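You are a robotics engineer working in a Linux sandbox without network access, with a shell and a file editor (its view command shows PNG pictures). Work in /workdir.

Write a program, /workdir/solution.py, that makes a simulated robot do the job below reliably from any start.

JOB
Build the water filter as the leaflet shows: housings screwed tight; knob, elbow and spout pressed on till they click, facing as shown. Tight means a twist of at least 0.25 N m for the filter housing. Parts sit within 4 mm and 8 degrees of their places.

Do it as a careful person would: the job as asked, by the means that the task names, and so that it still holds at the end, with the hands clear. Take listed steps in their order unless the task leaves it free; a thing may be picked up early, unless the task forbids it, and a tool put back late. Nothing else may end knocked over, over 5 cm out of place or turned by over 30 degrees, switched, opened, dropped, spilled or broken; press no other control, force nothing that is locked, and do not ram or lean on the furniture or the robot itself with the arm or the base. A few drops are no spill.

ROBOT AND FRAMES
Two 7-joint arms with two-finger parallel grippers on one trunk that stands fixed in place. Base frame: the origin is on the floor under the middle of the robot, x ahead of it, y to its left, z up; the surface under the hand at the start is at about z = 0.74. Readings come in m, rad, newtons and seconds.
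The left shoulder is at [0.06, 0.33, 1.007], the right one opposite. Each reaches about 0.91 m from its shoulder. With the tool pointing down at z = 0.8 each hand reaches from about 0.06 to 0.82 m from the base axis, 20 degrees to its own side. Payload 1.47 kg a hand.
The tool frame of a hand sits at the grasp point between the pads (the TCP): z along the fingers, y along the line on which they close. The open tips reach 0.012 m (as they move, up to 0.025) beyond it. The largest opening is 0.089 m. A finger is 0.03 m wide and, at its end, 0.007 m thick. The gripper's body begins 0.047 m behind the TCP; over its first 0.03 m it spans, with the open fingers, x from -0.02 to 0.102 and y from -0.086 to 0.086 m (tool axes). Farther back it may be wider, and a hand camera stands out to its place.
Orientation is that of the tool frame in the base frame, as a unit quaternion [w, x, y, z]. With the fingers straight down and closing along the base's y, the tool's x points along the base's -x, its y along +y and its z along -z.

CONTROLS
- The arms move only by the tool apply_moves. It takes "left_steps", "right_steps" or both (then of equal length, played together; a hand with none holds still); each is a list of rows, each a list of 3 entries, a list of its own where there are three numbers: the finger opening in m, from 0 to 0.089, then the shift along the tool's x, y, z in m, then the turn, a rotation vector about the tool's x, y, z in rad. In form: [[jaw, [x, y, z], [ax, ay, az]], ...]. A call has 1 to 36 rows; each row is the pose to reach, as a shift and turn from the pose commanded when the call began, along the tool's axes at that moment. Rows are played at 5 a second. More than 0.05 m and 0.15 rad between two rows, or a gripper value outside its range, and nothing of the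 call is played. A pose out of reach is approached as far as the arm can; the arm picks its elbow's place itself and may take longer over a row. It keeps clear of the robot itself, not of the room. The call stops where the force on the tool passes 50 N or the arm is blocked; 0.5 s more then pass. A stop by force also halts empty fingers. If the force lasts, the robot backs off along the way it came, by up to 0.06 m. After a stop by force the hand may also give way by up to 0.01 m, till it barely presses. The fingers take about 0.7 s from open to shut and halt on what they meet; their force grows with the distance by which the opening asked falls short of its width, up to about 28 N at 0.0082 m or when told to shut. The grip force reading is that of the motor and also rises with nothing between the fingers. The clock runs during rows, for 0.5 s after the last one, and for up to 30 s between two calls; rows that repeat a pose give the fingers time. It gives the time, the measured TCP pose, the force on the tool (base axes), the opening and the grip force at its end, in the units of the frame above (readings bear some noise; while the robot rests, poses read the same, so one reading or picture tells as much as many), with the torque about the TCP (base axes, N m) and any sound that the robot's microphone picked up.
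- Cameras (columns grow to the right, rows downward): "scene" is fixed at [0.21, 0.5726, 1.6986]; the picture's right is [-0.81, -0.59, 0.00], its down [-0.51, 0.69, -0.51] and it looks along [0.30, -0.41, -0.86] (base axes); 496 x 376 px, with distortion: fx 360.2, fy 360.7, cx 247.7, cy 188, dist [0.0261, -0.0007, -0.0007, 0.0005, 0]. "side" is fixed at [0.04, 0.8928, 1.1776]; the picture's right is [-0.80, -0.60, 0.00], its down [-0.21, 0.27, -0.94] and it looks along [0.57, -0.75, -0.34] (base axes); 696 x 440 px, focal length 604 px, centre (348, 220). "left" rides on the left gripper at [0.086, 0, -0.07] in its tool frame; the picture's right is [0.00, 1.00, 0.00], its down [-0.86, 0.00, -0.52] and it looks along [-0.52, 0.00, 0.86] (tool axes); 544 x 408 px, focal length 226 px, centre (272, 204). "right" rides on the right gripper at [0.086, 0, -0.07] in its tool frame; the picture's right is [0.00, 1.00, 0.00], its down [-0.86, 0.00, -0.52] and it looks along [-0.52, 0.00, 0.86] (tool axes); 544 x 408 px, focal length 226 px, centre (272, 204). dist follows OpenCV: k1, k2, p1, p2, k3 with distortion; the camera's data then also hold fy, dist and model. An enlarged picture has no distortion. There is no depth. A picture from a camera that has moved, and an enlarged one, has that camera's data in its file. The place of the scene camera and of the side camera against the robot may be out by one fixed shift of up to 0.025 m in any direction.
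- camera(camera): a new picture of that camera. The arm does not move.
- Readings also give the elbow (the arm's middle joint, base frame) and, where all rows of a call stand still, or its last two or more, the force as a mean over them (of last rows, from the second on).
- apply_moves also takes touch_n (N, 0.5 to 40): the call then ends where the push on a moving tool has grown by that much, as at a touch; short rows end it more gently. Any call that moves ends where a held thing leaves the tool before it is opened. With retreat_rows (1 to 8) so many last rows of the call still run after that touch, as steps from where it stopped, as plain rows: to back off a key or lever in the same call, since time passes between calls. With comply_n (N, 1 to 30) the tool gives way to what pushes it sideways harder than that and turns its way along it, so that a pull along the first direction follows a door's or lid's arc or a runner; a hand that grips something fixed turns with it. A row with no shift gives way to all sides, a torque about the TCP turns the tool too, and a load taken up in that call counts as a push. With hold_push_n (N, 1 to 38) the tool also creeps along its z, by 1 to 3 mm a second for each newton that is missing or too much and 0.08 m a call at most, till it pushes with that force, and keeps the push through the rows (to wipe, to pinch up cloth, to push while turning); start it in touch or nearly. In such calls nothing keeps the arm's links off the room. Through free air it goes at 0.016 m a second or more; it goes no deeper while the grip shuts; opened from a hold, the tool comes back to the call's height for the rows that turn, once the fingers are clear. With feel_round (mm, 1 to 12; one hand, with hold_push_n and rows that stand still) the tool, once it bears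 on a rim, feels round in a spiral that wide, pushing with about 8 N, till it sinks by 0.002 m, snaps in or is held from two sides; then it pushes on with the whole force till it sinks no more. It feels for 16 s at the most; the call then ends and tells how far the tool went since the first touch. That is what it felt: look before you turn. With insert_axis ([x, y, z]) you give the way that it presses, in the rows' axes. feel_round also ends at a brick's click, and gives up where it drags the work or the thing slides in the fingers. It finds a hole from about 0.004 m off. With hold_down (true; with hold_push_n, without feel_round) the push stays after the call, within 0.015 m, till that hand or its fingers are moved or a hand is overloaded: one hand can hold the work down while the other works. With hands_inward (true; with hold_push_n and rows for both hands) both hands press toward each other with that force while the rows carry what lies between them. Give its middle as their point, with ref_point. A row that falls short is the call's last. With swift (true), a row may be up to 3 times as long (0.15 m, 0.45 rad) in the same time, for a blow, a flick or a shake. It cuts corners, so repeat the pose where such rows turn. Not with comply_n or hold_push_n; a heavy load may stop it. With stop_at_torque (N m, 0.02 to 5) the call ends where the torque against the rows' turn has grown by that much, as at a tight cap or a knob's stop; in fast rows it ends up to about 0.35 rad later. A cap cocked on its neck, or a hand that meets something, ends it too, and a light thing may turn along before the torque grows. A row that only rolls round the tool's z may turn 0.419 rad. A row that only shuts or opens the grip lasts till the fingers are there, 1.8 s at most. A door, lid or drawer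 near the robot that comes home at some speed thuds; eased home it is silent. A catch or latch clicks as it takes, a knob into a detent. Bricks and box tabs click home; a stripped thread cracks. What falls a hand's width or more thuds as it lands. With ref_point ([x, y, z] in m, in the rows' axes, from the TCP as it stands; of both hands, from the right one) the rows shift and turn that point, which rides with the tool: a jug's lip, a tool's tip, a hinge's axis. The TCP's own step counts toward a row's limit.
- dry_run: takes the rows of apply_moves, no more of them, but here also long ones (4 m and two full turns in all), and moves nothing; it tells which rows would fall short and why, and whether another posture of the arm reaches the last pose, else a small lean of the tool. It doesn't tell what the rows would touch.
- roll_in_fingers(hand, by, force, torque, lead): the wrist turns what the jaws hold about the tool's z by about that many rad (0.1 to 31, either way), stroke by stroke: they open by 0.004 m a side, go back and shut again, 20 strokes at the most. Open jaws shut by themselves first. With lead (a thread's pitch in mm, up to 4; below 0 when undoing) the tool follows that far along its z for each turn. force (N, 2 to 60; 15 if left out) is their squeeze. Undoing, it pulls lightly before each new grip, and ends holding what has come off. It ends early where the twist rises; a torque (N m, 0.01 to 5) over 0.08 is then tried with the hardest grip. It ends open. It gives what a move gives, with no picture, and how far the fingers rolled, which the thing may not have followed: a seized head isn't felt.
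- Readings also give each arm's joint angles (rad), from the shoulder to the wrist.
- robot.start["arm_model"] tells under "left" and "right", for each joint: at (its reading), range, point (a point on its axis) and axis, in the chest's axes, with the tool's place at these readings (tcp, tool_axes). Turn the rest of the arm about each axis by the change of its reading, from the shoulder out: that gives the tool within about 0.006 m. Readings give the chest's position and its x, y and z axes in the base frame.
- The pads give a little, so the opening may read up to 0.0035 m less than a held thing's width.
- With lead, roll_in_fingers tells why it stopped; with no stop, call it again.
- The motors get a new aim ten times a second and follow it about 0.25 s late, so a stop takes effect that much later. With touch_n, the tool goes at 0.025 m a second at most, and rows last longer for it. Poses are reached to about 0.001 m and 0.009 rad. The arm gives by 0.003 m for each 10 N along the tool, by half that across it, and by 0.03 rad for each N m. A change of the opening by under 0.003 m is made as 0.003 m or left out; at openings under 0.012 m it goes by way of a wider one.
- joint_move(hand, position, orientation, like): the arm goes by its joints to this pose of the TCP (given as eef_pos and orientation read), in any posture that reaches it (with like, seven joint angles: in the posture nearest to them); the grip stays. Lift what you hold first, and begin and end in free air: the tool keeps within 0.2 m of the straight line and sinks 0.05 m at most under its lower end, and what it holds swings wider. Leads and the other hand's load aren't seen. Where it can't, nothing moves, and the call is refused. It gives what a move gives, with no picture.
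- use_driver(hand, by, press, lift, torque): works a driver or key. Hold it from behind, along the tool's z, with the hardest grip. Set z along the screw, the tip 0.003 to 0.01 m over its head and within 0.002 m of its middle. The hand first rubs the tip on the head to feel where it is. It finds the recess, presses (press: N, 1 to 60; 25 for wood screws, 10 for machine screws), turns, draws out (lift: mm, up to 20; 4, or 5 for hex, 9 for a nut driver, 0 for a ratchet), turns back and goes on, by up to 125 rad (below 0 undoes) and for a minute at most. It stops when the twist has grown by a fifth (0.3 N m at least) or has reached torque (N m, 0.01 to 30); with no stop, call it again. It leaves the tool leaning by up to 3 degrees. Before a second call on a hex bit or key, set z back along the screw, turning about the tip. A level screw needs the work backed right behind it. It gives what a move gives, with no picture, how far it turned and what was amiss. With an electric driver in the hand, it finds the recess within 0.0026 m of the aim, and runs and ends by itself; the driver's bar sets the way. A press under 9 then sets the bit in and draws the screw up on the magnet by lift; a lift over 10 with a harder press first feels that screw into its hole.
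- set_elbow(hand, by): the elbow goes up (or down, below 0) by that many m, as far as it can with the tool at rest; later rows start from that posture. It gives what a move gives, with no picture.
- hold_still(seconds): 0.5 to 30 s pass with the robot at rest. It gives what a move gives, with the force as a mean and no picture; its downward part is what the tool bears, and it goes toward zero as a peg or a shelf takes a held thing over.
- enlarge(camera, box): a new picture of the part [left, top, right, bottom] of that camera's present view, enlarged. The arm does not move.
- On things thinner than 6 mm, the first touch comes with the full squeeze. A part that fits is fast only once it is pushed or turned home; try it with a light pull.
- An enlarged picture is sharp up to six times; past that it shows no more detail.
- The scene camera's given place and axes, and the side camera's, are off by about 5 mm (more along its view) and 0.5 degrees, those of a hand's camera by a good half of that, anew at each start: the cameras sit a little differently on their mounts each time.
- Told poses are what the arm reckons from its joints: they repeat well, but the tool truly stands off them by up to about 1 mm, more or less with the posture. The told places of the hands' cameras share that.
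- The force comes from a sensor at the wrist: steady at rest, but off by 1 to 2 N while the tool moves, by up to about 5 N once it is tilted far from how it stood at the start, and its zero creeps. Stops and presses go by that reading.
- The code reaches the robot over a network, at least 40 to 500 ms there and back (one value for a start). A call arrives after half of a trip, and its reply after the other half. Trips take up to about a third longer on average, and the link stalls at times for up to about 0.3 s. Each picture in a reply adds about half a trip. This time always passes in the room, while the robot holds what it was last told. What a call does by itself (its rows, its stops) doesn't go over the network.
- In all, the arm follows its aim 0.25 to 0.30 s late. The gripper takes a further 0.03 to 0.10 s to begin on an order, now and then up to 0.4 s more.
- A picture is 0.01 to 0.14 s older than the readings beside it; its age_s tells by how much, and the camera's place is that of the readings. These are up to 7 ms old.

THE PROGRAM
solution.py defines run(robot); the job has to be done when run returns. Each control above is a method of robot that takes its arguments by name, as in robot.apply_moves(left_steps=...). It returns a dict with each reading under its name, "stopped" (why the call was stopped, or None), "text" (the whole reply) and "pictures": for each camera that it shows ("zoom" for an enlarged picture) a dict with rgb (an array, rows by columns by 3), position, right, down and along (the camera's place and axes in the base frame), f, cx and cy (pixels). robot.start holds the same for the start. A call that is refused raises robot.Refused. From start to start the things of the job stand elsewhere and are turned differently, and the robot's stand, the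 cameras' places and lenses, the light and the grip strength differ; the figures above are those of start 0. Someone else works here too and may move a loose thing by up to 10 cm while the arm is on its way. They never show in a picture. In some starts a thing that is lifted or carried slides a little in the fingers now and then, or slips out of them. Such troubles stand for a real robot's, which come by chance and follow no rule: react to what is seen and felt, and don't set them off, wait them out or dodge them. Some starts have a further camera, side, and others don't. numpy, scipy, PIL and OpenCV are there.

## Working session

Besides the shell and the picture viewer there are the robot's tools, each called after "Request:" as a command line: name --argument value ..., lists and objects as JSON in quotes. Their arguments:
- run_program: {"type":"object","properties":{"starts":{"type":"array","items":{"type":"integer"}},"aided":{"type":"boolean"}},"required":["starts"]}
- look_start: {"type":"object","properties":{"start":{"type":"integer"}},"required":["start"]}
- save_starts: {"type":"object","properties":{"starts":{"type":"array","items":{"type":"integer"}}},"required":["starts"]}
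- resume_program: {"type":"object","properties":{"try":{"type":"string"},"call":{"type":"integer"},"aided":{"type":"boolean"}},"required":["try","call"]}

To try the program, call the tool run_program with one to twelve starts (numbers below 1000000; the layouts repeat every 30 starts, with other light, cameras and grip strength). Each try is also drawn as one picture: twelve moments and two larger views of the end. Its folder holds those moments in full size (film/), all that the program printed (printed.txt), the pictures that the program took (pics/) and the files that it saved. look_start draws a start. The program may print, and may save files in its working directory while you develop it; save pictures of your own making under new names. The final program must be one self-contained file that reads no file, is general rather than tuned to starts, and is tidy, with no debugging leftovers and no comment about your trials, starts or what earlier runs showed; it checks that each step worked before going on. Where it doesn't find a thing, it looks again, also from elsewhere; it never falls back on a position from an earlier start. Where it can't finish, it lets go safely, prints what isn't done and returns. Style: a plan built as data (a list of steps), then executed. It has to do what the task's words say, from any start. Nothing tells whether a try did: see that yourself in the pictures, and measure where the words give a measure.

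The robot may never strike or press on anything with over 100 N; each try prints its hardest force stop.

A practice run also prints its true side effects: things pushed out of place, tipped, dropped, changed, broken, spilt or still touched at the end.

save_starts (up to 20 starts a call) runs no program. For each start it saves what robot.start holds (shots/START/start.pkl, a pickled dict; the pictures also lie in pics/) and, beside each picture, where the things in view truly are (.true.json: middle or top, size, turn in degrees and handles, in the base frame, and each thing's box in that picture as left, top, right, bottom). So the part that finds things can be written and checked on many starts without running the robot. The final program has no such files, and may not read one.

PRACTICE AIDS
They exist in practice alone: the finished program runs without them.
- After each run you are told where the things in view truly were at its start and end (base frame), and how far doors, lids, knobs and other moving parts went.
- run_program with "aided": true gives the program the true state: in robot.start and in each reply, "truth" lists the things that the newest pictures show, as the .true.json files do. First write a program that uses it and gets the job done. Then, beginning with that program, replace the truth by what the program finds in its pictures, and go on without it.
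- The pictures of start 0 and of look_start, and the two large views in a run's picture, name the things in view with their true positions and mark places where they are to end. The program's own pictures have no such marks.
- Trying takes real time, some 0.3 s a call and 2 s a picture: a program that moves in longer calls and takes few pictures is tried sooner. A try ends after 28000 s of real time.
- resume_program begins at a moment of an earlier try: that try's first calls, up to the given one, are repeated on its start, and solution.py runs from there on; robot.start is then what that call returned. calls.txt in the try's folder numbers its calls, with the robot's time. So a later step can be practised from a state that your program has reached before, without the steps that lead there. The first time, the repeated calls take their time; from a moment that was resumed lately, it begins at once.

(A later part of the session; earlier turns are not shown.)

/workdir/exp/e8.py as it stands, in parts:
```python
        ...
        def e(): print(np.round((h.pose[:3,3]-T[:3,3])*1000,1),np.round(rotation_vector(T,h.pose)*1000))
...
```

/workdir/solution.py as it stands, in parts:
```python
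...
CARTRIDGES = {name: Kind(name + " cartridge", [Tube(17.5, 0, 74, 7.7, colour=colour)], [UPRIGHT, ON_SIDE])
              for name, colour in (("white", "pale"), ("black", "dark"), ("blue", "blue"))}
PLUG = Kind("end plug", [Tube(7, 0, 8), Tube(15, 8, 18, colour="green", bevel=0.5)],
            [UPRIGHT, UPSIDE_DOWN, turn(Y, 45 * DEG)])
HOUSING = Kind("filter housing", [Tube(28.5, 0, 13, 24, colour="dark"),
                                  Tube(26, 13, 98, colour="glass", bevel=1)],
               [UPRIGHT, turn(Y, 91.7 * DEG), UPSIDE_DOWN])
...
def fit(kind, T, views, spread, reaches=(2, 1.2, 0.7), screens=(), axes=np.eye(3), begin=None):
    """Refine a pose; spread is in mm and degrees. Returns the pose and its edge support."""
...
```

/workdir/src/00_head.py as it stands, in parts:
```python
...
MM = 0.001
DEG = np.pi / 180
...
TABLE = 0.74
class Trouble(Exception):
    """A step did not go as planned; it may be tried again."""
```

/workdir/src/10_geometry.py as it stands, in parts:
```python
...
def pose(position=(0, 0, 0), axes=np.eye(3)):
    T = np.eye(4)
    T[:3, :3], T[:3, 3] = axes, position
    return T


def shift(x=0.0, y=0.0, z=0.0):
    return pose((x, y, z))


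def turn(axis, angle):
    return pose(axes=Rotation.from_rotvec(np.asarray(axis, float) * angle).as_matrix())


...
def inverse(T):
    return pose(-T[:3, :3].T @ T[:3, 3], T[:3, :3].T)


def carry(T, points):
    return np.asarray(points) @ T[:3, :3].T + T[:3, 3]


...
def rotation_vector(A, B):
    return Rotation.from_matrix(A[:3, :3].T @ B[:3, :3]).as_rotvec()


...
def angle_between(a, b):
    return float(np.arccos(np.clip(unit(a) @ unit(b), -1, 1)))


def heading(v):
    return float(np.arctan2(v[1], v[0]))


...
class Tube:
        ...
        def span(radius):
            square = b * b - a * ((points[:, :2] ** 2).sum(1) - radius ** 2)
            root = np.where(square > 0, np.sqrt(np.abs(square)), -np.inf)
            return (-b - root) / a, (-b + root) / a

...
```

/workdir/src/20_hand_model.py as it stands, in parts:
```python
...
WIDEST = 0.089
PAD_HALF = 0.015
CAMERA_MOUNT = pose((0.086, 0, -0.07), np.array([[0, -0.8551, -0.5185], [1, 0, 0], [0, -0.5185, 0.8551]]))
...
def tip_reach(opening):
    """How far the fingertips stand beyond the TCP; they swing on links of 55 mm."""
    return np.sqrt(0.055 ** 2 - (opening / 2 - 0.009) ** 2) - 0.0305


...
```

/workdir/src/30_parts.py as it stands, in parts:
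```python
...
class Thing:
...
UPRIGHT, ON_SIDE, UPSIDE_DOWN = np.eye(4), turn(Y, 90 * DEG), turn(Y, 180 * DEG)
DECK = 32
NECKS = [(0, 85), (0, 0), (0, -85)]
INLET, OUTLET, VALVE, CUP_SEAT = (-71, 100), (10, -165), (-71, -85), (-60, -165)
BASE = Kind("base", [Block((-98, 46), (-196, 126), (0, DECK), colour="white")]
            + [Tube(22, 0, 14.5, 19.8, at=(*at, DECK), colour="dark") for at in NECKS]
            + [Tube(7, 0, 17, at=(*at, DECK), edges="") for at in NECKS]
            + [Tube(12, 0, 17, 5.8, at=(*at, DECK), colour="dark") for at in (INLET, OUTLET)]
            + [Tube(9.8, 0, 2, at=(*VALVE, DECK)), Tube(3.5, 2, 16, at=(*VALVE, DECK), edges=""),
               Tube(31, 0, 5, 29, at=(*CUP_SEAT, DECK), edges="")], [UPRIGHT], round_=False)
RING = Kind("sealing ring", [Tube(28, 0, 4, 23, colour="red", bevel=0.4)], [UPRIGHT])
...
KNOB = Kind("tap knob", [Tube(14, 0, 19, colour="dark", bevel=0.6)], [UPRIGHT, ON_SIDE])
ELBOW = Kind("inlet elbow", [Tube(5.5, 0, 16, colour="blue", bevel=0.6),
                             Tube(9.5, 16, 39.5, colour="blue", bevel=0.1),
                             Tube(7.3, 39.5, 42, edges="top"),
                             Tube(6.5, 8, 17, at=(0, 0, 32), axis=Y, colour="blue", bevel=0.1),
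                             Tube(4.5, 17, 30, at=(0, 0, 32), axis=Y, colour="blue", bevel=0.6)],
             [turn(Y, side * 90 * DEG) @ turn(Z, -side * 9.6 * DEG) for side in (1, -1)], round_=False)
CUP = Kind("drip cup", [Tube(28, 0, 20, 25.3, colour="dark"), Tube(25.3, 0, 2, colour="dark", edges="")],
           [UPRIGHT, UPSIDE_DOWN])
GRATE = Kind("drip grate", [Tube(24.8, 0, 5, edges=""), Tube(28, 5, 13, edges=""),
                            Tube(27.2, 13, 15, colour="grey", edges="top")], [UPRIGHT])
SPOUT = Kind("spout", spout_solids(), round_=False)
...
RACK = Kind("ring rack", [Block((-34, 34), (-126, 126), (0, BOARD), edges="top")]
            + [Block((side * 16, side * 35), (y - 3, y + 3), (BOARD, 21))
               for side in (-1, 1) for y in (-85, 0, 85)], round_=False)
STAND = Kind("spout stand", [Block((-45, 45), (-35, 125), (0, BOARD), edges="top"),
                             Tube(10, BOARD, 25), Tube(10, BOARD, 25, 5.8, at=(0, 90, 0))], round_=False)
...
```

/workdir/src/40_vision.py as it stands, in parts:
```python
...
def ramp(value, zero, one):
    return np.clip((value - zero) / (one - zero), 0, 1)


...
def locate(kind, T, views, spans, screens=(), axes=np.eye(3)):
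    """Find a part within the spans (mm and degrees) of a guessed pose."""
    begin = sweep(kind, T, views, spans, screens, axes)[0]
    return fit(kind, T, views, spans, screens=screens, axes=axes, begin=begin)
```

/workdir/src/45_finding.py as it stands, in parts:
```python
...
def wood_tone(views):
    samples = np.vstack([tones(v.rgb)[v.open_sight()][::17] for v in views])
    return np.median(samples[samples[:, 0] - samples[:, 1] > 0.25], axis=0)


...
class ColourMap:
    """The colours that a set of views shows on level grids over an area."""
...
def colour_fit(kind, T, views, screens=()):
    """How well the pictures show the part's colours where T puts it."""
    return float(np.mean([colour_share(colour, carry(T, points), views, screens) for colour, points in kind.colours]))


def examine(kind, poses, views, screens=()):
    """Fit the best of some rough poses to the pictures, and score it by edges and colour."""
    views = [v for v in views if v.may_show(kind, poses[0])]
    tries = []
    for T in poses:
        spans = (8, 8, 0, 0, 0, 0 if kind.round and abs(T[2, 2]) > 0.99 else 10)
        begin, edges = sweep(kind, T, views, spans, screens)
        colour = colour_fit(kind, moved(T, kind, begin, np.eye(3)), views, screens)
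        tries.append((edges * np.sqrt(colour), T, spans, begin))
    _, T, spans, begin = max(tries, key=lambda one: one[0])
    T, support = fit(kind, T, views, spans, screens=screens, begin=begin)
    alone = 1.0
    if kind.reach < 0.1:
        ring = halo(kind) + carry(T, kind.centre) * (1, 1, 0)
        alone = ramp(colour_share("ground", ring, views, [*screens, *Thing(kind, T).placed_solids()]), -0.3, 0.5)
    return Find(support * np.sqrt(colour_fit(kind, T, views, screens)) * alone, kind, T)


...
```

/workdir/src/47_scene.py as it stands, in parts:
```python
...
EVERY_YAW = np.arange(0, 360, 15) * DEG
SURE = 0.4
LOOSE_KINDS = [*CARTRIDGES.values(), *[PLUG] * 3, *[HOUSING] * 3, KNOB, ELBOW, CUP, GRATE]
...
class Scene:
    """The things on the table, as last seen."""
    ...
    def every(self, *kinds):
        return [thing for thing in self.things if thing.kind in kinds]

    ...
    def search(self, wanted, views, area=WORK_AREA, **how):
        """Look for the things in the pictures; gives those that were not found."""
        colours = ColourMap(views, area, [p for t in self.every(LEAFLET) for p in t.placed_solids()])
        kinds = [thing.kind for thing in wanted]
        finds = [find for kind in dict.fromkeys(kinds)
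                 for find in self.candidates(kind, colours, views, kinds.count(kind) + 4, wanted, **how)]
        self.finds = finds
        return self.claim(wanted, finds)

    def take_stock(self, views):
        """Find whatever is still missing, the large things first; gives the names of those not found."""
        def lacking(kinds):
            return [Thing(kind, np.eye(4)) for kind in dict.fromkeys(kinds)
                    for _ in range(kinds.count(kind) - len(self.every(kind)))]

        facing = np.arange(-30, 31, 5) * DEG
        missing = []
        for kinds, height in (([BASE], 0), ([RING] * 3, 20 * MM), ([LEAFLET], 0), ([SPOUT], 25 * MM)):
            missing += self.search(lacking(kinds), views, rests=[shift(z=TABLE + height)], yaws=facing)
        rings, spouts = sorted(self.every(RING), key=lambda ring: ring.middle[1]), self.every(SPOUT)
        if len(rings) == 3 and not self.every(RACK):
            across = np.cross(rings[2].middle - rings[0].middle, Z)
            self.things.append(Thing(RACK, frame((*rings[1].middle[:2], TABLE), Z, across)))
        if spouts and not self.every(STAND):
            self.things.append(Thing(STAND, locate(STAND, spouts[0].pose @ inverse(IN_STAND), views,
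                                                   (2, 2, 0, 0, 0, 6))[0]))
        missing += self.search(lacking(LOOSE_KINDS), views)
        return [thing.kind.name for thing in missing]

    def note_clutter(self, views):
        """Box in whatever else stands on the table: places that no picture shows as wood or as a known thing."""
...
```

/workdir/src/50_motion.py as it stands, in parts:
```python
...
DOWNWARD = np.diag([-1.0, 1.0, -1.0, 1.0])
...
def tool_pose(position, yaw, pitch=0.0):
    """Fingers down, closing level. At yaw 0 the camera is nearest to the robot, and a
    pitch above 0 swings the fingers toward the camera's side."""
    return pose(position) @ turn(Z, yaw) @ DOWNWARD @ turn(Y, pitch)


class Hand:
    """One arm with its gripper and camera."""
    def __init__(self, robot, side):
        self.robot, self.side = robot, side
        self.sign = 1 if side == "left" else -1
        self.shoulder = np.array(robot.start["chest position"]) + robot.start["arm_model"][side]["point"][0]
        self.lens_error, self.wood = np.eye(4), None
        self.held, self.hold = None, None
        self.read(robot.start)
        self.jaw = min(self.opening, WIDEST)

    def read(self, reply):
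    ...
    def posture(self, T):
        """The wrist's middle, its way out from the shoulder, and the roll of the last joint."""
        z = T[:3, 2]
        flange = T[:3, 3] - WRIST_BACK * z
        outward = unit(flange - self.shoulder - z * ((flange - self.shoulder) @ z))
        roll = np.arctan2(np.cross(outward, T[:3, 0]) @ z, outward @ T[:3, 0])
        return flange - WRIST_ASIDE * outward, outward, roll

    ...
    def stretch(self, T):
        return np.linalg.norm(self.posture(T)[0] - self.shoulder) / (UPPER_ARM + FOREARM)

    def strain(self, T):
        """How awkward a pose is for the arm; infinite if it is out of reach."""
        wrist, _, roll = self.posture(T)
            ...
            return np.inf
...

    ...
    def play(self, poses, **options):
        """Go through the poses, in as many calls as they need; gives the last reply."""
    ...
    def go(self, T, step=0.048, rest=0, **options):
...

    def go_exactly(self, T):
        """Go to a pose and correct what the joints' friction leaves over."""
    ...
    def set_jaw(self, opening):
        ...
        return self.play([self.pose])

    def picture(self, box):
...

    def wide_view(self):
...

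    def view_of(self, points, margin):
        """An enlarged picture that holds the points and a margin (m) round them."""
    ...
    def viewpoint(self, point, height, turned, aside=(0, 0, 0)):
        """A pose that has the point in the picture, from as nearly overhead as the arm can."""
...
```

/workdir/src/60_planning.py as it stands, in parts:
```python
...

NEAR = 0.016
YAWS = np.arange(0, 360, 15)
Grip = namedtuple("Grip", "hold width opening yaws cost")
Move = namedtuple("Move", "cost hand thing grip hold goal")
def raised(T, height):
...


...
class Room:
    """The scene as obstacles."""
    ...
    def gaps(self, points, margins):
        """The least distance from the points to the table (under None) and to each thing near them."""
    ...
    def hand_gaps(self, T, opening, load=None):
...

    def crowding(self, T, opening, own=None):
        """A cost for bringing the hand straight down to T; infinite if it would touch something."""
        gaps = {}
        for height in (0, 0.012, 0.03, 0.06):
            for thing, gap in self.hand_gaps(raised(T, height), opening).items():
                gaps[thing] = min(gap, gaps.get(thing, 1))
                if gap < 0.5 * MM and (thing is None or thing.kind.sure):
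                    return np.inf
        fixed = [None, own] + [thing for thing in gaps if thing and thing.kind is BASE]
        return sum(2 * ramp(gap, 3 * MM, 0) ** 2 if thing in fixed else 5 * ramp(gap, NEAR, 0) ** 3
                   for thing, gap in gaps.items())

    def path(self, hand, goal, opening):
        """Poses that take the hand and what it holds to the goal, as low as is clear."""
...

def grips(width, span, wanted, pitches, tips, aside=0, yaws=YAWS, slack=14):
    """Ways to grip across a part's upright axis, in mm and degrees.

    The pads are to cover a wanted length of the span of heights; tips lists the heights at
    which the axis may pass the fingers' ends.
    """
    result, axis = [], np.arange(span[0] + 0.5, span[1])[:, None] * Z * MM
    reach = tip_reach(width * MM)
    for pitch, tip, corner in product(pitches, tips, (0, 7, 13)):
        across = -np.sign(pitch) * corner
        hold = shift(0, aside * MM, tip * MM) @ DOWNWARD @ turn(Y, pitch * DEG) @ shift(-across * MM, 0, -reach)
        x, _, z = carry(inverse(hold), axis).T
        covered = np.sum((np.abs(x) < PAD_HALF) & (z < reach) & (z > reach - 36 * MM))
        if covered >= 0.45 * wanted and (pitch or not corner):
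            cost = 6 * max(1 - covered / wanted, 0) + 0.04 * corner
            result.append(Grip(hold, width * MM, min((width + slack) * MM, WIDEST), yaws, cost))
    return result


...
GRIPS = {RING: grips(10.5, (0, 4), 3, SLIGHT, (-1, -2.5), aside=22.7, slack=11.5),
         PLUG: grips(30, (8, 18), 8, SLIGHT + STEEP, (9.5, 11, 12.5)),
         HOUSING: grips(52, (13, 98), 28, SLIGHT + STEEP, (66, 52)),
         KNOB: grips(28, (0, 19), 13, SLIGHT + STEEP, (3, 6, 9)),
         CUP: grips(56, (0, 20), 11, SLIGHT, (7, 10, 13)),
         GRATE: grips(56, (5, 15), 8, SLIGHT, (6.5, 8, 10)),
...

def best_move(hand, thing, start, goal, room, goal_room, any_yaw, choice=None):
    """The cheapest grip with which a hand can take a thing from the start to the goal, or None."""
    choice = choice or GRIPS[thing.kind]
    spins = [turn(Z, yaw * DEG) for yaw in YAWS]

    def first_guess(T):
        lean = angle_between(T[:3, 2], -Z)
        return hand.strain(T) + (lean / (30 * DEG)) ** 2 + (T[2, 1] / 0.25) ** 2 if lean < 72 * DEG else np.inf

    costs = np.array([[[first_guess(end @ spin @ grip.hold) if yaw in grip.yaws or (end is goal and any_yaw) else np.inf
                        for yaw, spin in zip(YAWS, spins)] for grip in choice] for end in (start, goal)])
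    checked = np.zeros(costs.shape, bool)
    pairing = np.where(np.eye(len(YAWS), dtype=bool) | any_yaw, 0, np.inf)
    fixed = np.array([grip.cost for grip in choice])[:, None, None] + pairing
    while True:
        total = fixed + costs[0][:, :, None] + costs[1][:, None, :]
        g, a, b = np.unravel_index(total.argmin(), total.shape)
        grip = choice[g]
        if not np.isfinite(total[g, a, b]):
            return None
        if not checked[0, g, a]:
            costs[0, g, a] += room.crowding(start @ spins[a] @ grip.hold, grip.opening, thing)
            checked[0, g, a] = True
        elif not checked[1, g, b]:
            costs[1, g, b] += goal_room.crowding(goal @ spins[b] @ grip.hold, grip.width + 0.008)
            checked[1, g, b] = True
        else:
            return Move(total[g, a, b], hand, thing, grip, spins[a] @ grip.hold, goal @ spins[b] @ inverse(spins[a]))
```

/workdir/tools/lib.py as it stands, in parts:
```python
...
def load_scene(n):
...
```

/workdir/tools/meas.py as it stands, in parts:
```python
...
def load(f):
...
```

```bash
cd /workdir; python3 - <<'E'
s=open('src/60_planning.py').read()
s=s.replace('"hold width opening yaws cost"','"hold pitch width opening yaws cost"')
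s=s.replace("Grip(hold, width * MM,","Grip(hold, pitch, width * MM,")
s=s.replace('''    def crowding(self, T, opening, own=None):''','''    def crowding(self, T, opening, meant=()):''')
s=s.replace('''        fixed = [None, own] + [thing for thing in gaps if thing and thing.kind is BASE]
        return sum(2 * ramp(gap, 3 * MM, 0) ** 2 if thing in fixed else 5 * ramp(gap, NEAR, 0) ** 3
                   for thing, gap in gaps.items())
''','''        return sum(2 * ramp(gap, 3 * MM, 0) ** 2 if thing is None or thing in meant or thing.kind in (BASE, RACK, STAND)
                   else 5 * ramp(gap, NEAR, 0) ** 3 for thing, gap in gaps.items())
''')
old=s[s.index("def best_move"):]
new='''def best_move(hand, thing, goal, scene, any_yaw, mate=None, upright_tool=False):
    """The cheapest grip with which a hand can take a thing to the goal, or None."""
    steepest = 0 if upright_tool else 30 if thing.lean < 20 * DEG else 90
    choice = [grip for grip in GRIPS[thing.kind] if abs(grip.pitch) <= steepest]
    spins = [turn(Z, yaw * DEG) for yaw in YAWS]
    ends, rooms = (thing.pose, goal), (Room(scene), Room(scene, [thing]))

    def first_guess(T):
        lean = angle_between(T[:3, 2], -Z) if T[2, 2] < -0.3 and abs(T[2, 1]) < 0.4 else None
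        return np.inf if lean is None else hand.strain(T) + (lean / (30 * DEG)) ** 2 + (T[2, 1] / 0.25) ** 2

    costs = np.array([[[first_guess(end @ spin @ grip.hold) if yaw in grip.yaws or (end is goal and any_yaw) else np.inf
                        for yaw, spin in zip(YAWS, spins)] for grip in choice] for end in ends])
    unchecked = np.full(costs.shape, 0.4)
    pairing = np.where(np.eye(len(YAWS), dtype=bool) | any_yaw, 0, np.inf)
    fixed = np.array([grip.cost for grip in choice])[:, None, None] + pairing
    while True:
        at_start, at_goal = costs + unchecked
        total = fixed + at_start[:, :, None] + at_goal[:, None, :]
        g, a, b = np.unravel_index(total.argmin(), total.shape)
        grip = choice[g]
        if not np.isfinite(total[g, a, b]):
            return None
        if not unchecked[0, g, a] and not unchecked[1, g, b]:
            return Move(total[g, a, b], hand, thing, grip, spins[a] @ grip.hold, goal @ spins[b] @ inverse(spins[a]))
        end, k, opening = (0, a, grip.opening) if unchecked[0, g, a] else (1, b, grip.width + LET_GO)
        costs[end, g, k] += rooms[end].crowding(ends[end] @ spins[k] @ grip.hold, opening, (thing, mate))
        unchecked[end, g, k] = 0
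'''
s=s.replace(old,new).replace("NEAR = 0.016\n","NEAR, LET_GO = 0.016, 0.009\n")
open('src/60_planning.py','w').write(s)
s=open('src/30_parts.py').read()
s=s.replace('''colour="dark", edges="")],
           [UPRIGHT, UPSIDE_DOWN])''','''colour="dark", edges="")], [UPRIGHT])''')
open('src/30_parts.py','w').write(s)
s=open('src/45_finding.py').read()
s=s.replace("tries.append((edges * np.sqrt(colour), T, spans, begin))","tries.append((edges * np.sqrt(colour) * (1.1 if T[2, 2] > 0.99 else 1), T, spans, begin))")
open('src/45_finding.py','w').write(s)
E
cat > src/70_handling.py <<'E'


# ---------------------------------------------------------------- looking, taking and putting

SURVEY = [((0.50, 0.03), -0.08), ((0.62, 0.16), 0.05), ((0.52, 0.32), -0.1), ((0.68, 0.47), 0.02), ((0.52, 0.52), -0.03)]
SECOND_SURVEY = [((0.40, 0.10), 0.03), ((0.74, 0.18), -0.05), ((0.42, 0.42), 0.06), ((0.76, 0.40), -0.12)]


class Worker:
    """The two hands and what they know of the table."""

    def __init__(self, robot):
        self.robot, self.scene = robot, Scene()
        self.hands = [Hand(robot, "left"), Hand(robot, "right")]
        self.parked = set()

    def travel(self, hand, goal, jaw=None):
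        """Go to a pose through free air, with the other hand out of the way."""
        for other in self.hands:
            if other is not hand:
                self.park(other)
        self.parked.discard(hand)
        self.fly(hand, goal, jaw)

    def fly(self, hand, goal, jaw=None):
        opening = hand.opening if jaw is None else max(jaw, hand.opening)
        poses = Room(self.scene, [hand.held]).path(hand, goal, opening)
        hand.jaw = hand.jaw if jaw is None else jaw
        reply = hand.play(poses)
        self.check_hold(hand)
        if reply["stopped"]:
            raise Trouble(f"the {hand.side} hand was stopped on its way")

    def park(self, hand):
        if hand not in self.parked:
            self.fly(hand, tool_pose((0.33, 0.52 * hand.sign, 1.05), 110 * DEG * hand.sign))
            self.parked.add(hand)

    def check_hold(self, hand):
        if hand.held and hand.opening < hand.held_width - 4 * MM:
            thing, hand.held = hand.held, None
            hand.set_jaw(hand.held_width + LET_GO)
            self.lost.append(thing)
            raise Trouble(f"the {thing.kind.name} slipped out of the fingers")

    # -- looking

    def overview(self, hand, places, height=0.41):
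        views = []
        for (x, y), ahead in places:
            self.travel(hand, hand.viewpoint(np.array([x, y * hand.sign, TABLE]), height, 90 * DEG, ahead * X), WIDEST)
            views.append(hand.wide_view())
        return views

    def calibrate(self, hand, base):
        middle, views = carry(base.pose, (-0.03, -0.02, DECK * MM)), []
        for turned, aside in ((50, -0.06 * X), (150, 0.05 * hand.sign * Y), (250, -0.06 * X + 0.1 * hand.sign * Y)):
            self.travel(hand, hand.viewpoint(middle, 0.26, turned * DEG, aside), 0.056)
            hand.play([hand.pose])
            views.append(hand.picture((108, 24, 436, 270)))
        self.travel(hand, hand.viewpoint(np.array([0.5, 0.35 * hand.sign, TABLE]), 0.3, 180 * DEG), 0.056)
        base.pose, support = calibrate(hand, base.pose, views, hand.picture((172, 215, 372, 365)))
        return support

    def survey(self):
        """Find everything on the table, and how the cameras sit on the hands."""
        self.lost = []
        views = []
        for hand in self.hands:
            views += self.overview(hand, SURVEY)
            hand.wood = wood_tone(views[-len(SURVEY):])
        self.scene.search([Thing(BASE, np.eye(4))], views, rests=[shift(z=TABLE)], yaws=FACING)
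        for base in self.scene.every(BASE):
            for hand in self.hands[::-1]:
                self.calibrate(hand, base)
            for view in views:
                view.made.pop("open", None)
        missing = self.scene.take_stock(views)
        for hand in self.hands:
            if missing:
                views += self.overview(hand, SECOND_SURVEY, 0.33)
                missing = self.scene.take_stock(views)
        self.scene.note_clutter(views)
        return missing

    def sight(self, thing, view, spans, but=()):
        """Correct a resting thing's pose from a close picture; gives how well it was seen."""
        screens = self.scene.screens([thing, *but])
        T, support = locate(thing.kind, thing.pose, [view], spans, screens)
        score = support * np.sqrt(colour_fit(thing.kind, T, [view], screens))
        if score > SEEN:
            thing.pose = T
        return score

    def sight_held(self, hand, view):
        """Correct the pose in which the hand holds its thing."""
        thing, axes = hand.held, view.tool[:3, :3]
        T = view.tool @ hand.hold
        loose, support = locate(thing.kind, T, [view], (6, 0, 6, 0, 8, 0), axes=axes)
        if abs((inverse(view.tool) @ loose)[2, 3] - hand.hold[2, 3]) < 2 * MM:
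            sunk = axes[:, 2] * ((T[:3, 3] - loose[:3, 3]) @ axes[:, 2])
            loose, support = fit(thing.kind, pose(sunk) @ loose, [view], (3, 1, 0.2, 0.7, 3, 0.7), axes=axes)
        else:
            loose, support = fit(thing.kind, loose, [view], (3, 1, 3, 1, 3, 1), axes=axes)
        hand.hold = inverse(view.tool) @ loose
        thing.pose = loose
        return support

    # -- taking

    def take(self, move):
        hand, thing = move.hand, move.thing
        self.travel(hand, hover_over(thing, thing.pose @ move.hold), move.grip.opening)
        view = hand.view_of(carry(thing.pose, thing.kind.cloud), 0.02)
        spin = 0 if thing.kind.round and thing.lean < 5 * DEG else 8
        score = self.sight(thing, view, (6, 6, 0, 0, 0, spin))
        if score < SEEN:
            self.lost.append(thing)
            raise Trouble(f"the {thing.kind.name} is not where it was")
        grip = thing.pose @ move.hold
        hand.go(raised(grip, hand.pose[2, 3] - grip[2, 3]))
        if hand.go(grip, 0.02, touch_n=10)["stopped"]:
            raise Trouble(f"the fingers met something beside the {thing.kind.name}")
        hand.go_exactly(grip)
        hand.set_jaw(0)
        if abs(hand.opening - move.grip.width) > 3.5 * MM:
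            hand.set_jaw(move.grip.opening)
            raise Trouble(f"the fingers did not close on the {thing.kind.name}")
        hand.hold = inverse(hand.pose) @ thing.pose
        hand.hold[1, 3] = inverse(move.hold)[1, 3]
        hand.held, hand.held_width = thing, hand.opening
        hand.go(raised(hand.pose, 0.035), 0.012)
        self.check_hold(hand)

    # -- putting

    def aim(self, hand, mate, seat, height):
        """Hover over the seat (a pose on the mate) and look at both; gives the tool's pose at the seat."""
        thing = hand.held
        self.travel(hand, raised(mate.pose @ seat @ inverse(hand.hold), height))
        hand.play([hand.pose])
        view = hand.view_of(np.vstack([carry(T, thing.kind.cloud) for T in (thing.pose, mate.pose @ seat)]), 0.02)
        held = self.sight_held(hand, view)
        seen = self.sight(mate, view, (3, 3, 0, 0, 0, 0))
        return mate.pose @ seat @ inverse(hand.hold)

    def let_go(self, hand):
        thing, hand.held = hand.held, None
        hand.set_jaw(hand.held_width + LET_GO)
        hand.go(hover_over(thing, hand.pose), 0.02)
        return thing


def hover_over(thing, T):
    top = carry(thing.pose, thing.kind.cloud)[:, 2].max()
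    return raised(T, max(0.07, top + 0.045 - T[2, 3]))
E
python3 - <<'E'
s=open('/workdir/src/47_scene.py').read()
s=s.replace("        facing = np.arange(-30, 31, 5) * DEG\n","").replace("yaws=facing","yaws=FACING").replace("SURE = 0.4","FACING = np.arange(-30, 31, 5) * DEG\nSURE, SEEN = 0.4, 0.3")
s=s.replace('''        colours = ColourMap(views, area, [p''','''        if not wanted:
            return []
        colours = ColourMap(views, area, [p''')
open('/workdir/src/47_scene.py','w').write(s)
s=open('/workdir/src/50_motion.py').read()
s=s.replace("self.held, self.hold = None, None","self.held, self.hold, self.held_width = None, None, None")
open('/workdir/src/50_motion.py','w').write(s)
E
cat > exp/dbg.py <<'E'


# ---- development hooks
import pickle, time, glob, os, traceback
np.set_printoptions(precision=4, suppress=True, linewidth=200)
_views = []; _log = open('log.txt', 'w'); _state = dict(calls=0, t=0, truth=None)
def log(*a): print('[%d %.0fs]' % (_state['calls'], _state['t']), *a, file=_log, flush=True)
_oldpic = Hand.picture
def _pic(self, box):
    v = _oldpic(self, box)
    _views.append(None); v.number = len(_views)
    w = _state.get('worker')
    pickle.dump(dict(side=self.side, opening=v.opening, lens=self.lens_error, wood=self.wood, truth=_state['truth'], call=_state['calls'],
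        held=self.held and self.held.kind.name, hold=self.hold, things=w and [(t.kind.name, t.pose) for t in w.scene.things],
        pic=dict(rgb=(v.rgb*255).round().astype('u1'), position=v.told[:3,3], right=v.told[:3,0], down=v.told[:3,1], along=v.told[:3,2], f=v.focal, cx=v.principal[0]+.5, cy=v.principal[1]+.5)), open('v%03d.pkl' % v.number, 'wb'))
    return v
Hand.picture = _pic
_oldread = Hand.read
def _read(self, reply):
    r = _oldread(self, reply)
    if reply is not self.robot.start:
        _state['calls'] += 1
        _state['t'] = reply.get('time', _state['t'])
        if reply.get('truth'): _state['truth'] = reply['truth']
        if self.side + '_eef_pos' in reply:
            extra = [l for l in reply['text'].split('\n') if any(k in l for k in ('reach', 'sound', 'heard', 'stopped', 'click', 'felt', 'rolled', 'thud'))]
            log('  .', self.side[0], self.pose[:3,3], 'w%.1f' % (self.opening*1000), 'F', self.force.round(1), 'J7 %.2f/%.2f' % (self.last_joint, -self.sign*self.posture(self.pose)[2]), *[e[:200] for e in extra])
    return r
Hand.read = _read
def _wrap(cls, name, show):
    old = getattr(cls, name)
    def new(self, *a, **k):
        return show(old, self, *a, **k)
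    setattr(cls, name, new)
def _sight(old, self, thing, view, spans, *a, **k):
    b = thing.pose; s = old(self, thing, view, spans, *a, **k)
    log('sight v%d' % view.number, thing.kind.name, 'score %.2f' % s, 'moved', ((thing.pose[:3,3]-b[:3,3])*1000).round(1), (rotation_vector(b, thing.pose)/DEG).round(1)); return s
_wrap(Worker, 'sight', _sight)
def _held(old, self, hand, view):
    b = hand.hold; s = old(self, hand, view); c = hand.held.kind.centre
    log('held v%d' % view.number, hand.held.kind.name, 'support %.2f' % s, 'moved', ((carry(hand.hold, c)-carry(b, c))*1000).round(1), (b[:3,:3]@rotation_vector(b, hand.hold)/DEG).round(1)); return s
_wrap(Worker, 'sight_held', _held)
def _cal(old, self, hand, base):
    s = old(self, hand, base); L = hand.lens_error
    log('calibrated', hand.side, s, base.pose[:3,3], (L[:3,3]*1000).round(1), (rotation_vector(np.eye(4), L)*1000).round(1)); return s
_wrap(Worker, 'calibrate', _cal)
def describe(m):
    if not m: return 'none'
    h=m.hold; P=m.thing.pose@h; G=m.goal@h
    f=lambda T:'yaw%d lean%d'%(heading(-T[:3,0])/DEG,angle_between(T[:3,2],-Z)/DEG)
    return '%s %s c%.1f g%.1f w%.0f p%d [%s>%s]'%(m.thing.kind.name,m.hand.side[0],m.cost,m.grip.cost,m.grip.width*1000,m.grip.pitch,f(P),f(G))
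def _take(old, self, move):
    log('TAKE', describe(move), move.thing.middle); return old(self, move)
_wrap(Worker, 'take', _take)
def _init(old, self, robot):
    _state['worker'] = self; old(self, robot)
_wrap(Worker, '__init__', _init)
def _claim(old, self, wanted, finds):
    r = old(self, wanted, finds)
    log('claim', ' | '.join('%s %.2f %s z%.1f' % (f.kind.name[:9], f.score, carry(f.pose, f.kind.centre).round(3), f.pose[2,2]) for f in sorted(finds, key=lambda f: -f.score) if f.score > 0.33), 'LEFT', [t.kind.name for t in r]); return r
_wrap(Scene, 'claim', _claim)
def start_number(robot):
    for n in range(20):
        d = pickle.load(open('/workdir/shots/%d/start.pkl' % n, 'rb'))
        if np.allclose(d['left_eef_pos']+d['right_eef_pos'], list(robot.start['left_eef_pos'])+list(robot.start['right_eef_pos']), atol=0.002): return n
E
cat > exp/e9.py <<'E'


def run(robot):
    n=start_number(robot); print('start',n,os.getcwd())
    W=Worker(robot); print('missing',W.survey()); S=W.scene; base=S.every(BASE)[0]
    on=lambda at,z=0:shift(at[0]*MM,at[1]*MM,(DECK+z)*MM)
    def plan(kind,seat,mate=base,any_yaw=None,hands=W.hands):
        ms=[best_move(h,t,mate.pose@seat,S,kind.round if any_yaw is None else any_yaw,mate) for t in S.every(kind) if not t.built_in for h in hands]
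        return min([m for m in ms if m],key=lambda m:m.cost)
    def show(h,th):
        h.view_of(carry(th.pose,th.kind.cloud),0.02); log('truth',[(t['name'],t['centre'],t['tilt'],t['yaw']) for t in _state['truth'] if t['name']==th.kind.name],'model',th.middle)
    def bring(kind,seat,hover,entry,mate=base,**k):
        m=plan(kind,seat,mate,**k); rel=inverse(mate.pose)@m.goal; W.take(m); T=W.aim(m.hand,mate,rel,hover); m.hand.go_exactly(raised(T,entry)); return m.hand,T
    def ring():
        for k,at in enumerate(NECKS):
            h,T=bring(RING,on(at,18),0.03,0.003)
            r=h.go(raised(T,-0.006),0.002,touch_n=3); log('ring z',h.held.pose[2,3]-base.pose[2,3]-0.032,h.pose[:3,3]-T[:3,3])
            th=W.let_go(h); th.built_in=True; th.pose=base.pose@on(at); show(h,th)
    def press(h,T):
        r=h.go(raised(T,-0.02),0.002,touch_n=4); log('touch at',h.pose[:3,3]-T[:3,3])
        for k in range(14):
            r=h.go(raised(h.pose,-0.0015-max(h.force[2],0)*0.0003),0.002,rest=2); log('press',(h.pose[:3,3]-T[:3,3])*1000,h.force)
            if 'click' in r['text']: log(r['text'],list(r))
            if h.force[2]>33: break
        th=W.let_go(h); th.built_in=True; show(h,th)
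    def knob(): press(*bring(KNOB,on(VALVE,4),0.04,0.016))
    def spout(): press(*bring(SPOUT,on(OUTLET,17),0.04,0.018))
    def drop(h,T):
        r=h.go(raised(T,-0.02),0.002,touch_n=4); log('touch at',h.pose[:3,3]-T[:3,3]); th=W.let_go(h); show(h,th); return th
    def cup():
        c=drop(*bring(CUP,on(CUP_SEAT),0.04,0.008)); c.built_in=True
        drop(*bring(GRATE,shift(z=0.015),0.04,0.008,mate=c))
    def elbow():
        drop(*bring(ELBOW,on(INLET,7),0.04,0.013,any_yaw=True))
        press(*bring(ELBOW,on(INLET,1),0.04,0.019))
    for f in {0:[ring],3:[ring],1:[knob,spout,elbow],5:[elbow,knob],6:[cup,spout],12:[elbow,cup]}[n]:
        try: f()
        except Exception: traceback.print_exc(); break
E
cat > /tmp/a.py <<'E'
exec(open('/workdir/tools/lib.py').read())
for n in (0,3,1,5,6):
    S,H=load_scene(n); base=S.every(BASE)[0]; B=base.pose
    on=lambda at,z=0:B@shift(at[0]*MM,at[1]*MM,(DECK+z)*MM)
    for kind,goal in [(RING,on(NECKS[0],18)),(ELBOW,on(INLET,7))]:
        t=time.time(); print(n,kind.name,[describe(best_move(h,th,goal,S,True,base)) for th in S.every(kind) for h in H],round(time.time()-t,1))
h=H[1]
for (x,y),a in [((0.50, 0.03), -0.08), ((0.62, 0.16), 0.05), ((0.52, 0.32), -0.1), ((0.68, 0.47), 0.02), ((0.52, 0.52), -0.03),((0.40, 0.10), 0.03), ((0.74, 0.18), -0.05), ((0.42, 0.42), 0.06), ((0.76, 0.40), -0.12)]:
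    T=H[0].viewpoint(np.array([x,y,TABLE]),0.41,90*DEG,a*X); print((T@CAMERA_MOUNT)[:3,3],T[:3,3],H[0].strain(T),H[0].stretch(T),H[0].posture(T)[2])
for turned, aside in ((50, -0.06 * X), (150, 0.05 * h.sign * Y), (250, -0.06 * X + 0.1 * h.sign * Y)):
  for m in ((0.61,0.16,.772),(0.56,-0.04,.772)):
    T=h.viewpoint(np.array(m), 0.26, turned * DEG, aside); print((T@CAMERA_MOUNT)[:3,3],T[:3,3],h.strain(T),h.stretch(T),h.posture(T)[2])
E
python3 /tmp/a.py
```

```text
0 sealing ring ['none', 'none', 'none', 'none', 'none', 'none'] 5.7
0 inlet elbow ['none', 'none'] 1.2
3 sealing ring ['none', 'none', 'none', 'none', 'none', 'none'] 6.3
3 inlet elbow ['none', 'none'] 1.2
1 sealing ring ['none', 'none', 'none', 'none', 'none', 'none'] 4.7
1 inlet elbow ['none', 'none'] 1.4
5 sealing ring ['none', 'none', 'none', 'none', 'none', 'none'] 6.1
5 inlet elbow ['none', 'none'] 1.1
6 sealing ring ['none', 'none', 'none', 'none', 'none', 'none'] 6.1
6 inlet elbow ['none', 'none'] 1.2
[0.42 0.03 1.15] [0.4695 0.0733 1.0607] 0.0 0.7300119106025521 1.6573990169062074
[0.6317 0.1716 1.15  ] [0.6443 0.2201 1.0511] 0.2672433814392076 0.9379078769743108 1.6292176908994067
[0.42 0.32 1.15] [0.4466 0.3734 1.0565] 0.0 0.6051983987816023 1.7788233869254155
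[0.661  0.4612 1.15  ] [0.6542 0.5156 1.0536] 0.722789770864755 0.9494507678174561 1.645825978417618
[0.49 0.52 1.15] [0.4774 0.5697 1.0517] 0.0 0.7652055389243438 1.6903122883402115
[0.43 0.1  1.15] [0.4523 0.1447 1.051 ] 0.0 0.7494724788127282 1.6350175470440542
[0.6705 0.1843 1.15  ] [0.6998 0.2352 1.0559] 0.4365277575549636 0.9428874050312821 1.6998759152209304
[0.48 0.42 1.15] [0.4517 0.4715 1.056 ] 0.0 0.7485903583156689 1.5511956989623064
[0.64 0.4  1.15] [0.665  0.4535 1.0561] 0.0 0.8707328782877677 1.7939775586017217
[0.4903 0.1068 1.032 ] [0.5789 0.1173 0.9662] 0.6137231272297464 0.9222971304726065 -2.3978290883971796
[ 0.5   -0.04   1.032] [ 0.5711 -0.0575  0.9487] 0.5288946913363495 0.8544527121058999 -2.345315588868342
[0.61  0.11  1.032] [0.5926 0.0786 0.9271] 0.0 0.7932415627447534 -0.7086842847433488
[ 0.56  -0.09   1.032] [ 0.5325 -0.1167  0.928 ] 0.0 0.5830678196528537 -0.7372965265014112
[0.55  0.06  1.032] [0.5255 0.1231 0.9442] 0.0 0.7518256416953525 1.5391819873521237
[ 0.5   -0.14   1.032] [ 0.4818 -0.0693  0.9485] 0.0 0.5350514552434921 1.4874615615525058
```

```bash
cd /workdir; cat > /tmp/a.py <<'E'
exec(open('/workdir/tools/lib.py').read())
S,H=load_scene(0); base=S.every(BASE)[0]; B=base.pose; R=Room(S)
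on=lambda at,z=0:B@shift(at[0]*MM,at[1]*MM,(DECK+z)*MM)
nm=lambda g:{(k.kind.name if k else 'table'):round(v*1000,1) for k,v in g.items() if v<0.016}
th=S.every(RING)[0]; g=GRIPS[RING][0]
for yaw in (0,45,90): print(yaw,nm(R.hand_gaps(th.pose@turn(Z,yaw*DEG)@g.hold,g.opening)),nm(R.hand_gaps(on(NECKS[0],18)@turn(Z,yaw*DEG)@g.hold,g.width+LET_GO)))
th=S.every(ELBOW)[0]; print(th.pose)
for g in GRIPS[ELBOW]:
    T=th.pose@g.hold
    if g.yaws==(0,) and abs(g.pitch)==50 and T[2,2]<0: print(g.pitch,round(g.cost,1),T[2,:3],nm(R.hand_gaps(T,g.opening)))
E
python3 /tmp/a.py
```

```text
0 {'sealing ring': np.float64(8.2), 'ring rack': np.float64(2.9)} {'base': np.float64(-0.1)}
45 {'sealing ring': np.float64(4.0), 'ring rack': np.float64(-1.3)} {'base': np.float64(-0.1)}
90 {'sealing ring': np.float64(4.0), 'ring rack': np.float64(-2.0)} {'base': np.float64(-0.1)}
[[-0.1319 -0.7799 -0.6119  0.4705]
 [ 0.102   0.6033 -0.791  -0.3407]
 [ 0.986  -0.1668  0.      0.7495]
 [ 0.      0.      0.      1.    ]]
50 0.0 [-0.6338 -0.1668 -0.7553] {'table': np.float64(-9.8), 'inlet elbow': np.float64(7.3)}
50 0.3 [-0.6338 -0.1668 -0.7553] {'table': np.float64(-14.3), 'inlet elbow': np.float64(7.3)}
50 0.5 [-0.6338 -0.1668 -0.7553] {'table': np.float64(-18.1), 'inlet elbow': np.float64(7.3)}
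50 0.0 [-0.6338 -0.1668 -0.7553] {'table': np.float64(-9.8), 'inlet elbow': np.float64(7.3)}
50 0.3 [-0.6338 -0.1668 -0.7553] {'table': np.float64(-14.3), 'inlet elbow': np.float64(7.3)}
50 0.5 [-0.6338 -0.1668 -0.7553] {'table': np.float64(-18.1), 'inlet elbow': np.float64(7.3)}
50 0.0 [-0.6338 -0.1668 -0.7553] {'table': np.float64(-9.8), 'inlet elbow': np.float64(7.2)}
50 0.3 [-0.6338 -0.1668 -0.7553] {'table': np.float64(-14.3), 'inlet elbow': np.float64(7.3)}
50 0.5 [-0.6338 -0.1668 -0.7553] {'table': np.float64(-18.1), 'inlet elbow': np.float64(7.3)}
50 0.0 [ 0.6338  0.1668 -0.7553] {'table': np.float64(-5.9), 'inlet elbow': np.float64(7.3)}
50 0.3 [ 0.6338  0.1668 -0.7553] {'table': np.float64(-10.3), 'inlet elbow': np.float64(7.3)}
50 0.5 [ 0.6338  0.1668 -0.7553] {'table': np.float64(-14.1), 'inlet elbow': np.float64(7.3)}
50 0.0 [ 0.6338  0.1668 -0.7553] {'table': np.float64(-5.9), 'inlet elbow': np.float64(7.3)}
50 0.3 [ 0.6338  0.1668 -0.7553] {'table': np.float64(-10.3), 'inlet elbow': np.float64(7.3)}
50 0.5 [ 0.6338  0.1668 -0.7553] {'table': np.float64(-14.1), 'inlet elbow': np.float64(7.3)}
50 0.0 [ 0.6338  0.1668 -0.7553] {'table': np.float64(-5.9), 'inlet elbow': np.float64(7.2)}
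50 0.3 [ 0.6338  0.1668 -0.7553] {'table': np.float64(-10.3), 'inlet elbow': np.float64(7.3)}
50 0.5 [ 0.6338  0.1668 -0.7553] {'table': np.float64(-14.1), 'inlet elbow': np.float64(7.3)}
```

```bash
cd /workdir; python3 - <<'E'
s=open('src/60_planning.py').read()
old=s[s.index("def grips("):s.index("def best_move")]
new='''def grips(width, span, wanted, pitches, tips, aside=0, yaws=YAWS, slack=14, loosen=9, spin=0):
    """Ways to grip across a part's upright axis, in mm and degrees.

    The pads are to cover a wanted length of the span of heights; tips lists the heights at
    which the axis may pass the fingers' ends, through their middle or toward a corner.
    """
    result, axis = [], np.arange(span[0] + 0.5, span[1])[:, None] * Z * MM
    reach = tip_reach(width * MM)
    for pitch, tip in product(pitches, tips):
        for corner in (0,) if pitch == 0 else (0, 7, 13) if abs(pitch) <= 30 else (0, -4, -8):
            hold = (turn(Z, spin * DEG) @ shift(0, aside * MM, tip * MM) @ DOWNWARD @ turn(Y, pitch * DEG)
                    @ shift(np.sign(pitch) * corner * MM, 0, -reach))
            x, _, z = carry(inverse(hold), axis).T
            covered = np.sum((np.abs(x) < PAD_HALF) & (z < reach) & (z > reach - 36 * MM))
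            if covered >= 0.45 * wanted:
                result.append(Grip(hold, pitch, width * MM, min((width + slack) * MM, WIDEST), (width + loosen) * MM,
                                   yaws, 6 * max(1 - covered / wanted, 0) + 0.04 * abs(corner)))
    return result


SLIGHT, STEEP = (0, -10, 10, -20, 20, -30, 30), (-40, 40, -50, 50, -60, 60)
GRIPS = {RING: grips(10.5, (0, 4), 3, SLIGHT, (-1, -2.5), aside=22.7, slack=11.5, loosen=4.5),
         PLUG: grips(30, (8, 18), 8, SLIGHT + STEEP, (9.5, 11, 12.5)),
         HOUSING: grips(52, (13, 98), 28, SLIGHT + STEEP, (66, 52)),
         KNOB: grips(28, (0, 19), 13, SLIGHT + STEEP, (3, 6, 9)),
         CUP: grips(56, (0, 20), 11, SLIGHT, (7, 10, 13)),
         GRATE: grips(56, (5, 15), 8, SLIGHT, (6.5, 8, 10)),
         ELBOW: grips(19, (16, 40), 20, SLIGHT, (19, 22), yaws=(90, 270))
         + [grip for side, spin in product((-1, 1), (-9.6, 9.6))
            for grip in grips(39.7, (27, 37), 9, SLIGHT[:3] + STEEP, (22, 25), side * 10.3, (90 - side * 90,), spin=spin)],
         SPOUT: grips(9.2, (31, 125), 22, SLIGHT, (100, 95), yaws=(0, 180), slack=25),
         **dict.fromkeys(CARTRIDGES.values(), grips(35, (0, 74), 28, SLIGHT + STEEP, (44, 30)))}


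'''
s=s.replace(old,new).replace('"hold pitch width opening yaws cost"','"hold pitch width opening loose yaws cost"').replace("grip.width + LET_GO","grip.loose").replace("NEAR, LET_GO = 0.016, 0.009","NEAR = 0.016")
open('src/60_planning.py','w').write(s)
s=open('src/70_handling.py').read()
s=s.replace("hand.held_width + LET_GO","hand.grip.loose").replace("hand.held, hand.held_width = thing, hand.opening","hand.held, hand.grip = thing, move.grip").replace("hand.held_width - 4 * MM","hand.grip.width - 5 * MM")
open('src/70_handling.py','w').write(s)
s=open('src/50_motion.py').read()
s=s.replace("self.held_width","self.grip")
open('src/50_motion.py','w').write(s)
E
cat > /tmp/a.py <<'E'
exec(open('/workdir/tools/lib.py').read())
for n in (0,3,1,5,6):
    S,H=load_scene(n); base=S.every(BASE)[0]; B=base.pose
    on=lambda at,z=0:B@shift(at[0]*MM,at[1]*MM,(DECK+z)*MM)
    for kind,goal in [(RING,on(NECKS[0],18)),(ELBOW,on(INLET,7))]:
        t=time.time(); print(n,kind.name,[describe(best_move(h,th,goal,S,True,base)) for th in S.every(kind) for h in H],round(time.time()-t,1))
E
python3 /tmp/a.py
```

```text
0 sealing ring ['l c2.2 g0.3 w10 [yaw119 lean19>yaw74 lean19]', 'r c2.1 g0.3 w10 [yaw-30 lean19>yaw104 lean19]', 'l c2.1 g0.3 w10 [yaw29 lean19>yaw134 lean19]', 'r c2.1 g0.3 w10 [yaw-149 lean19>yaw-150 lean19]', 'l c1.4 g0.0 w10 [yaw59 lean0>yaw89 lean0]', 'r c3.2 g0.3 w10 [yaw-165 lean29>yaw-120 lean29]'] 2.1
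0 inlet elbow ['none', 'r c4.8 g0.2 w40 [yaw-127 lean49>yaw-9 lean39]'] 1.0
3 sealing ring ['l c1.2 g0.0 w10 [yaw119 lean0>yaw105 lean0]', 'r c3.0 g0.3 w10 [yaw-149 lean29>yaw165 lean29]', 'l c2.0 g0.3 w10 [yaw150 lean19>yaw135 lean19]', 'r c2.0 g0.3 w10 [yaw-149 lean19>yaw-179 lean19]', 'l c1.9 g0.3 w10 [yaw150 lean19>yaw135 lean19]', 'r c2.0 g0.3 w10 [yaw-149 lean19>yaw-179 lean19]'] 2.0
3 inlet elbow ['none', 'none'] 1.0
1 sealing ring ['l c4.0 g0.3 w10 [yaw150 lean29>yaw60 lean29]', 'r c2.0 g0.3 w10 [yaw-149 lean19>yaw150 lean19]', 'l c2.0 g0.3 w10 [yaw150 lean19>yaw90 lean19]', 'r c3.3 g0.3 w10 [yaw-165 lean29>yaw120 lean29]', 'l c2.3 g0.3 w10 [yaw150 lean19>yaw90 lean19]', 'r c2.0 g0.3 w10 [yaw-149 lean19>yaw150 lean19]'] 1.8
1 inlet elbow ['l c4.8 g0.2 w40 [yaw-156 lean49>yaw20 lean39]', 'r c4.7 g0.2 w40 [yaw-156 lean39>yaw-9 lean50]'] 1.0
5 sealing ring ['l c1.2 g0.0 w10 [yaw119 lean0>yaw-105 lean0]', 'r c3.5 g0.3 w10 [yaw-149 lean29>yaw-105 lean29]', 'l c1.4 g0.0 w10 [yaw180 lean0>yaw-105 lean0]', 'none', 'l c1.3 g0.0 w10 [yaw119 lean0>yaw-105 lean0]', 'r c2.1 g0.3 w10 [yaw-165 lean19>yaw-150 lean19]'] 1.8
5 inlet elbow ['none', 'r c7.3 g0.8 w40 [yaw137 lean30>yaw-144 lean59]'] 1.0
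6 sealing ring ['l c3.4 g0.3 w10 [yaw150 lean29>yaw119 lean29]', 'r c1.2 g0.0 w10 [yaw180 lean0>yaw104 lean0]', 'l c2.0 g0.3 w10 [yaw150 lean19>yaw74 lean19]', 'r c2.0 g0.3 w10 [yaw180 lean19>yaw-120 lean19]', 'l c2.1 g0.3 w10 [yaw150 lean19>yaw74 lean19]', 'r c2.1 g0.3 w10 [yaw-149 lean19>yaw-120 lean20]'] 2.1
6 inlet elbow ['none', 'none'] 1.0
```

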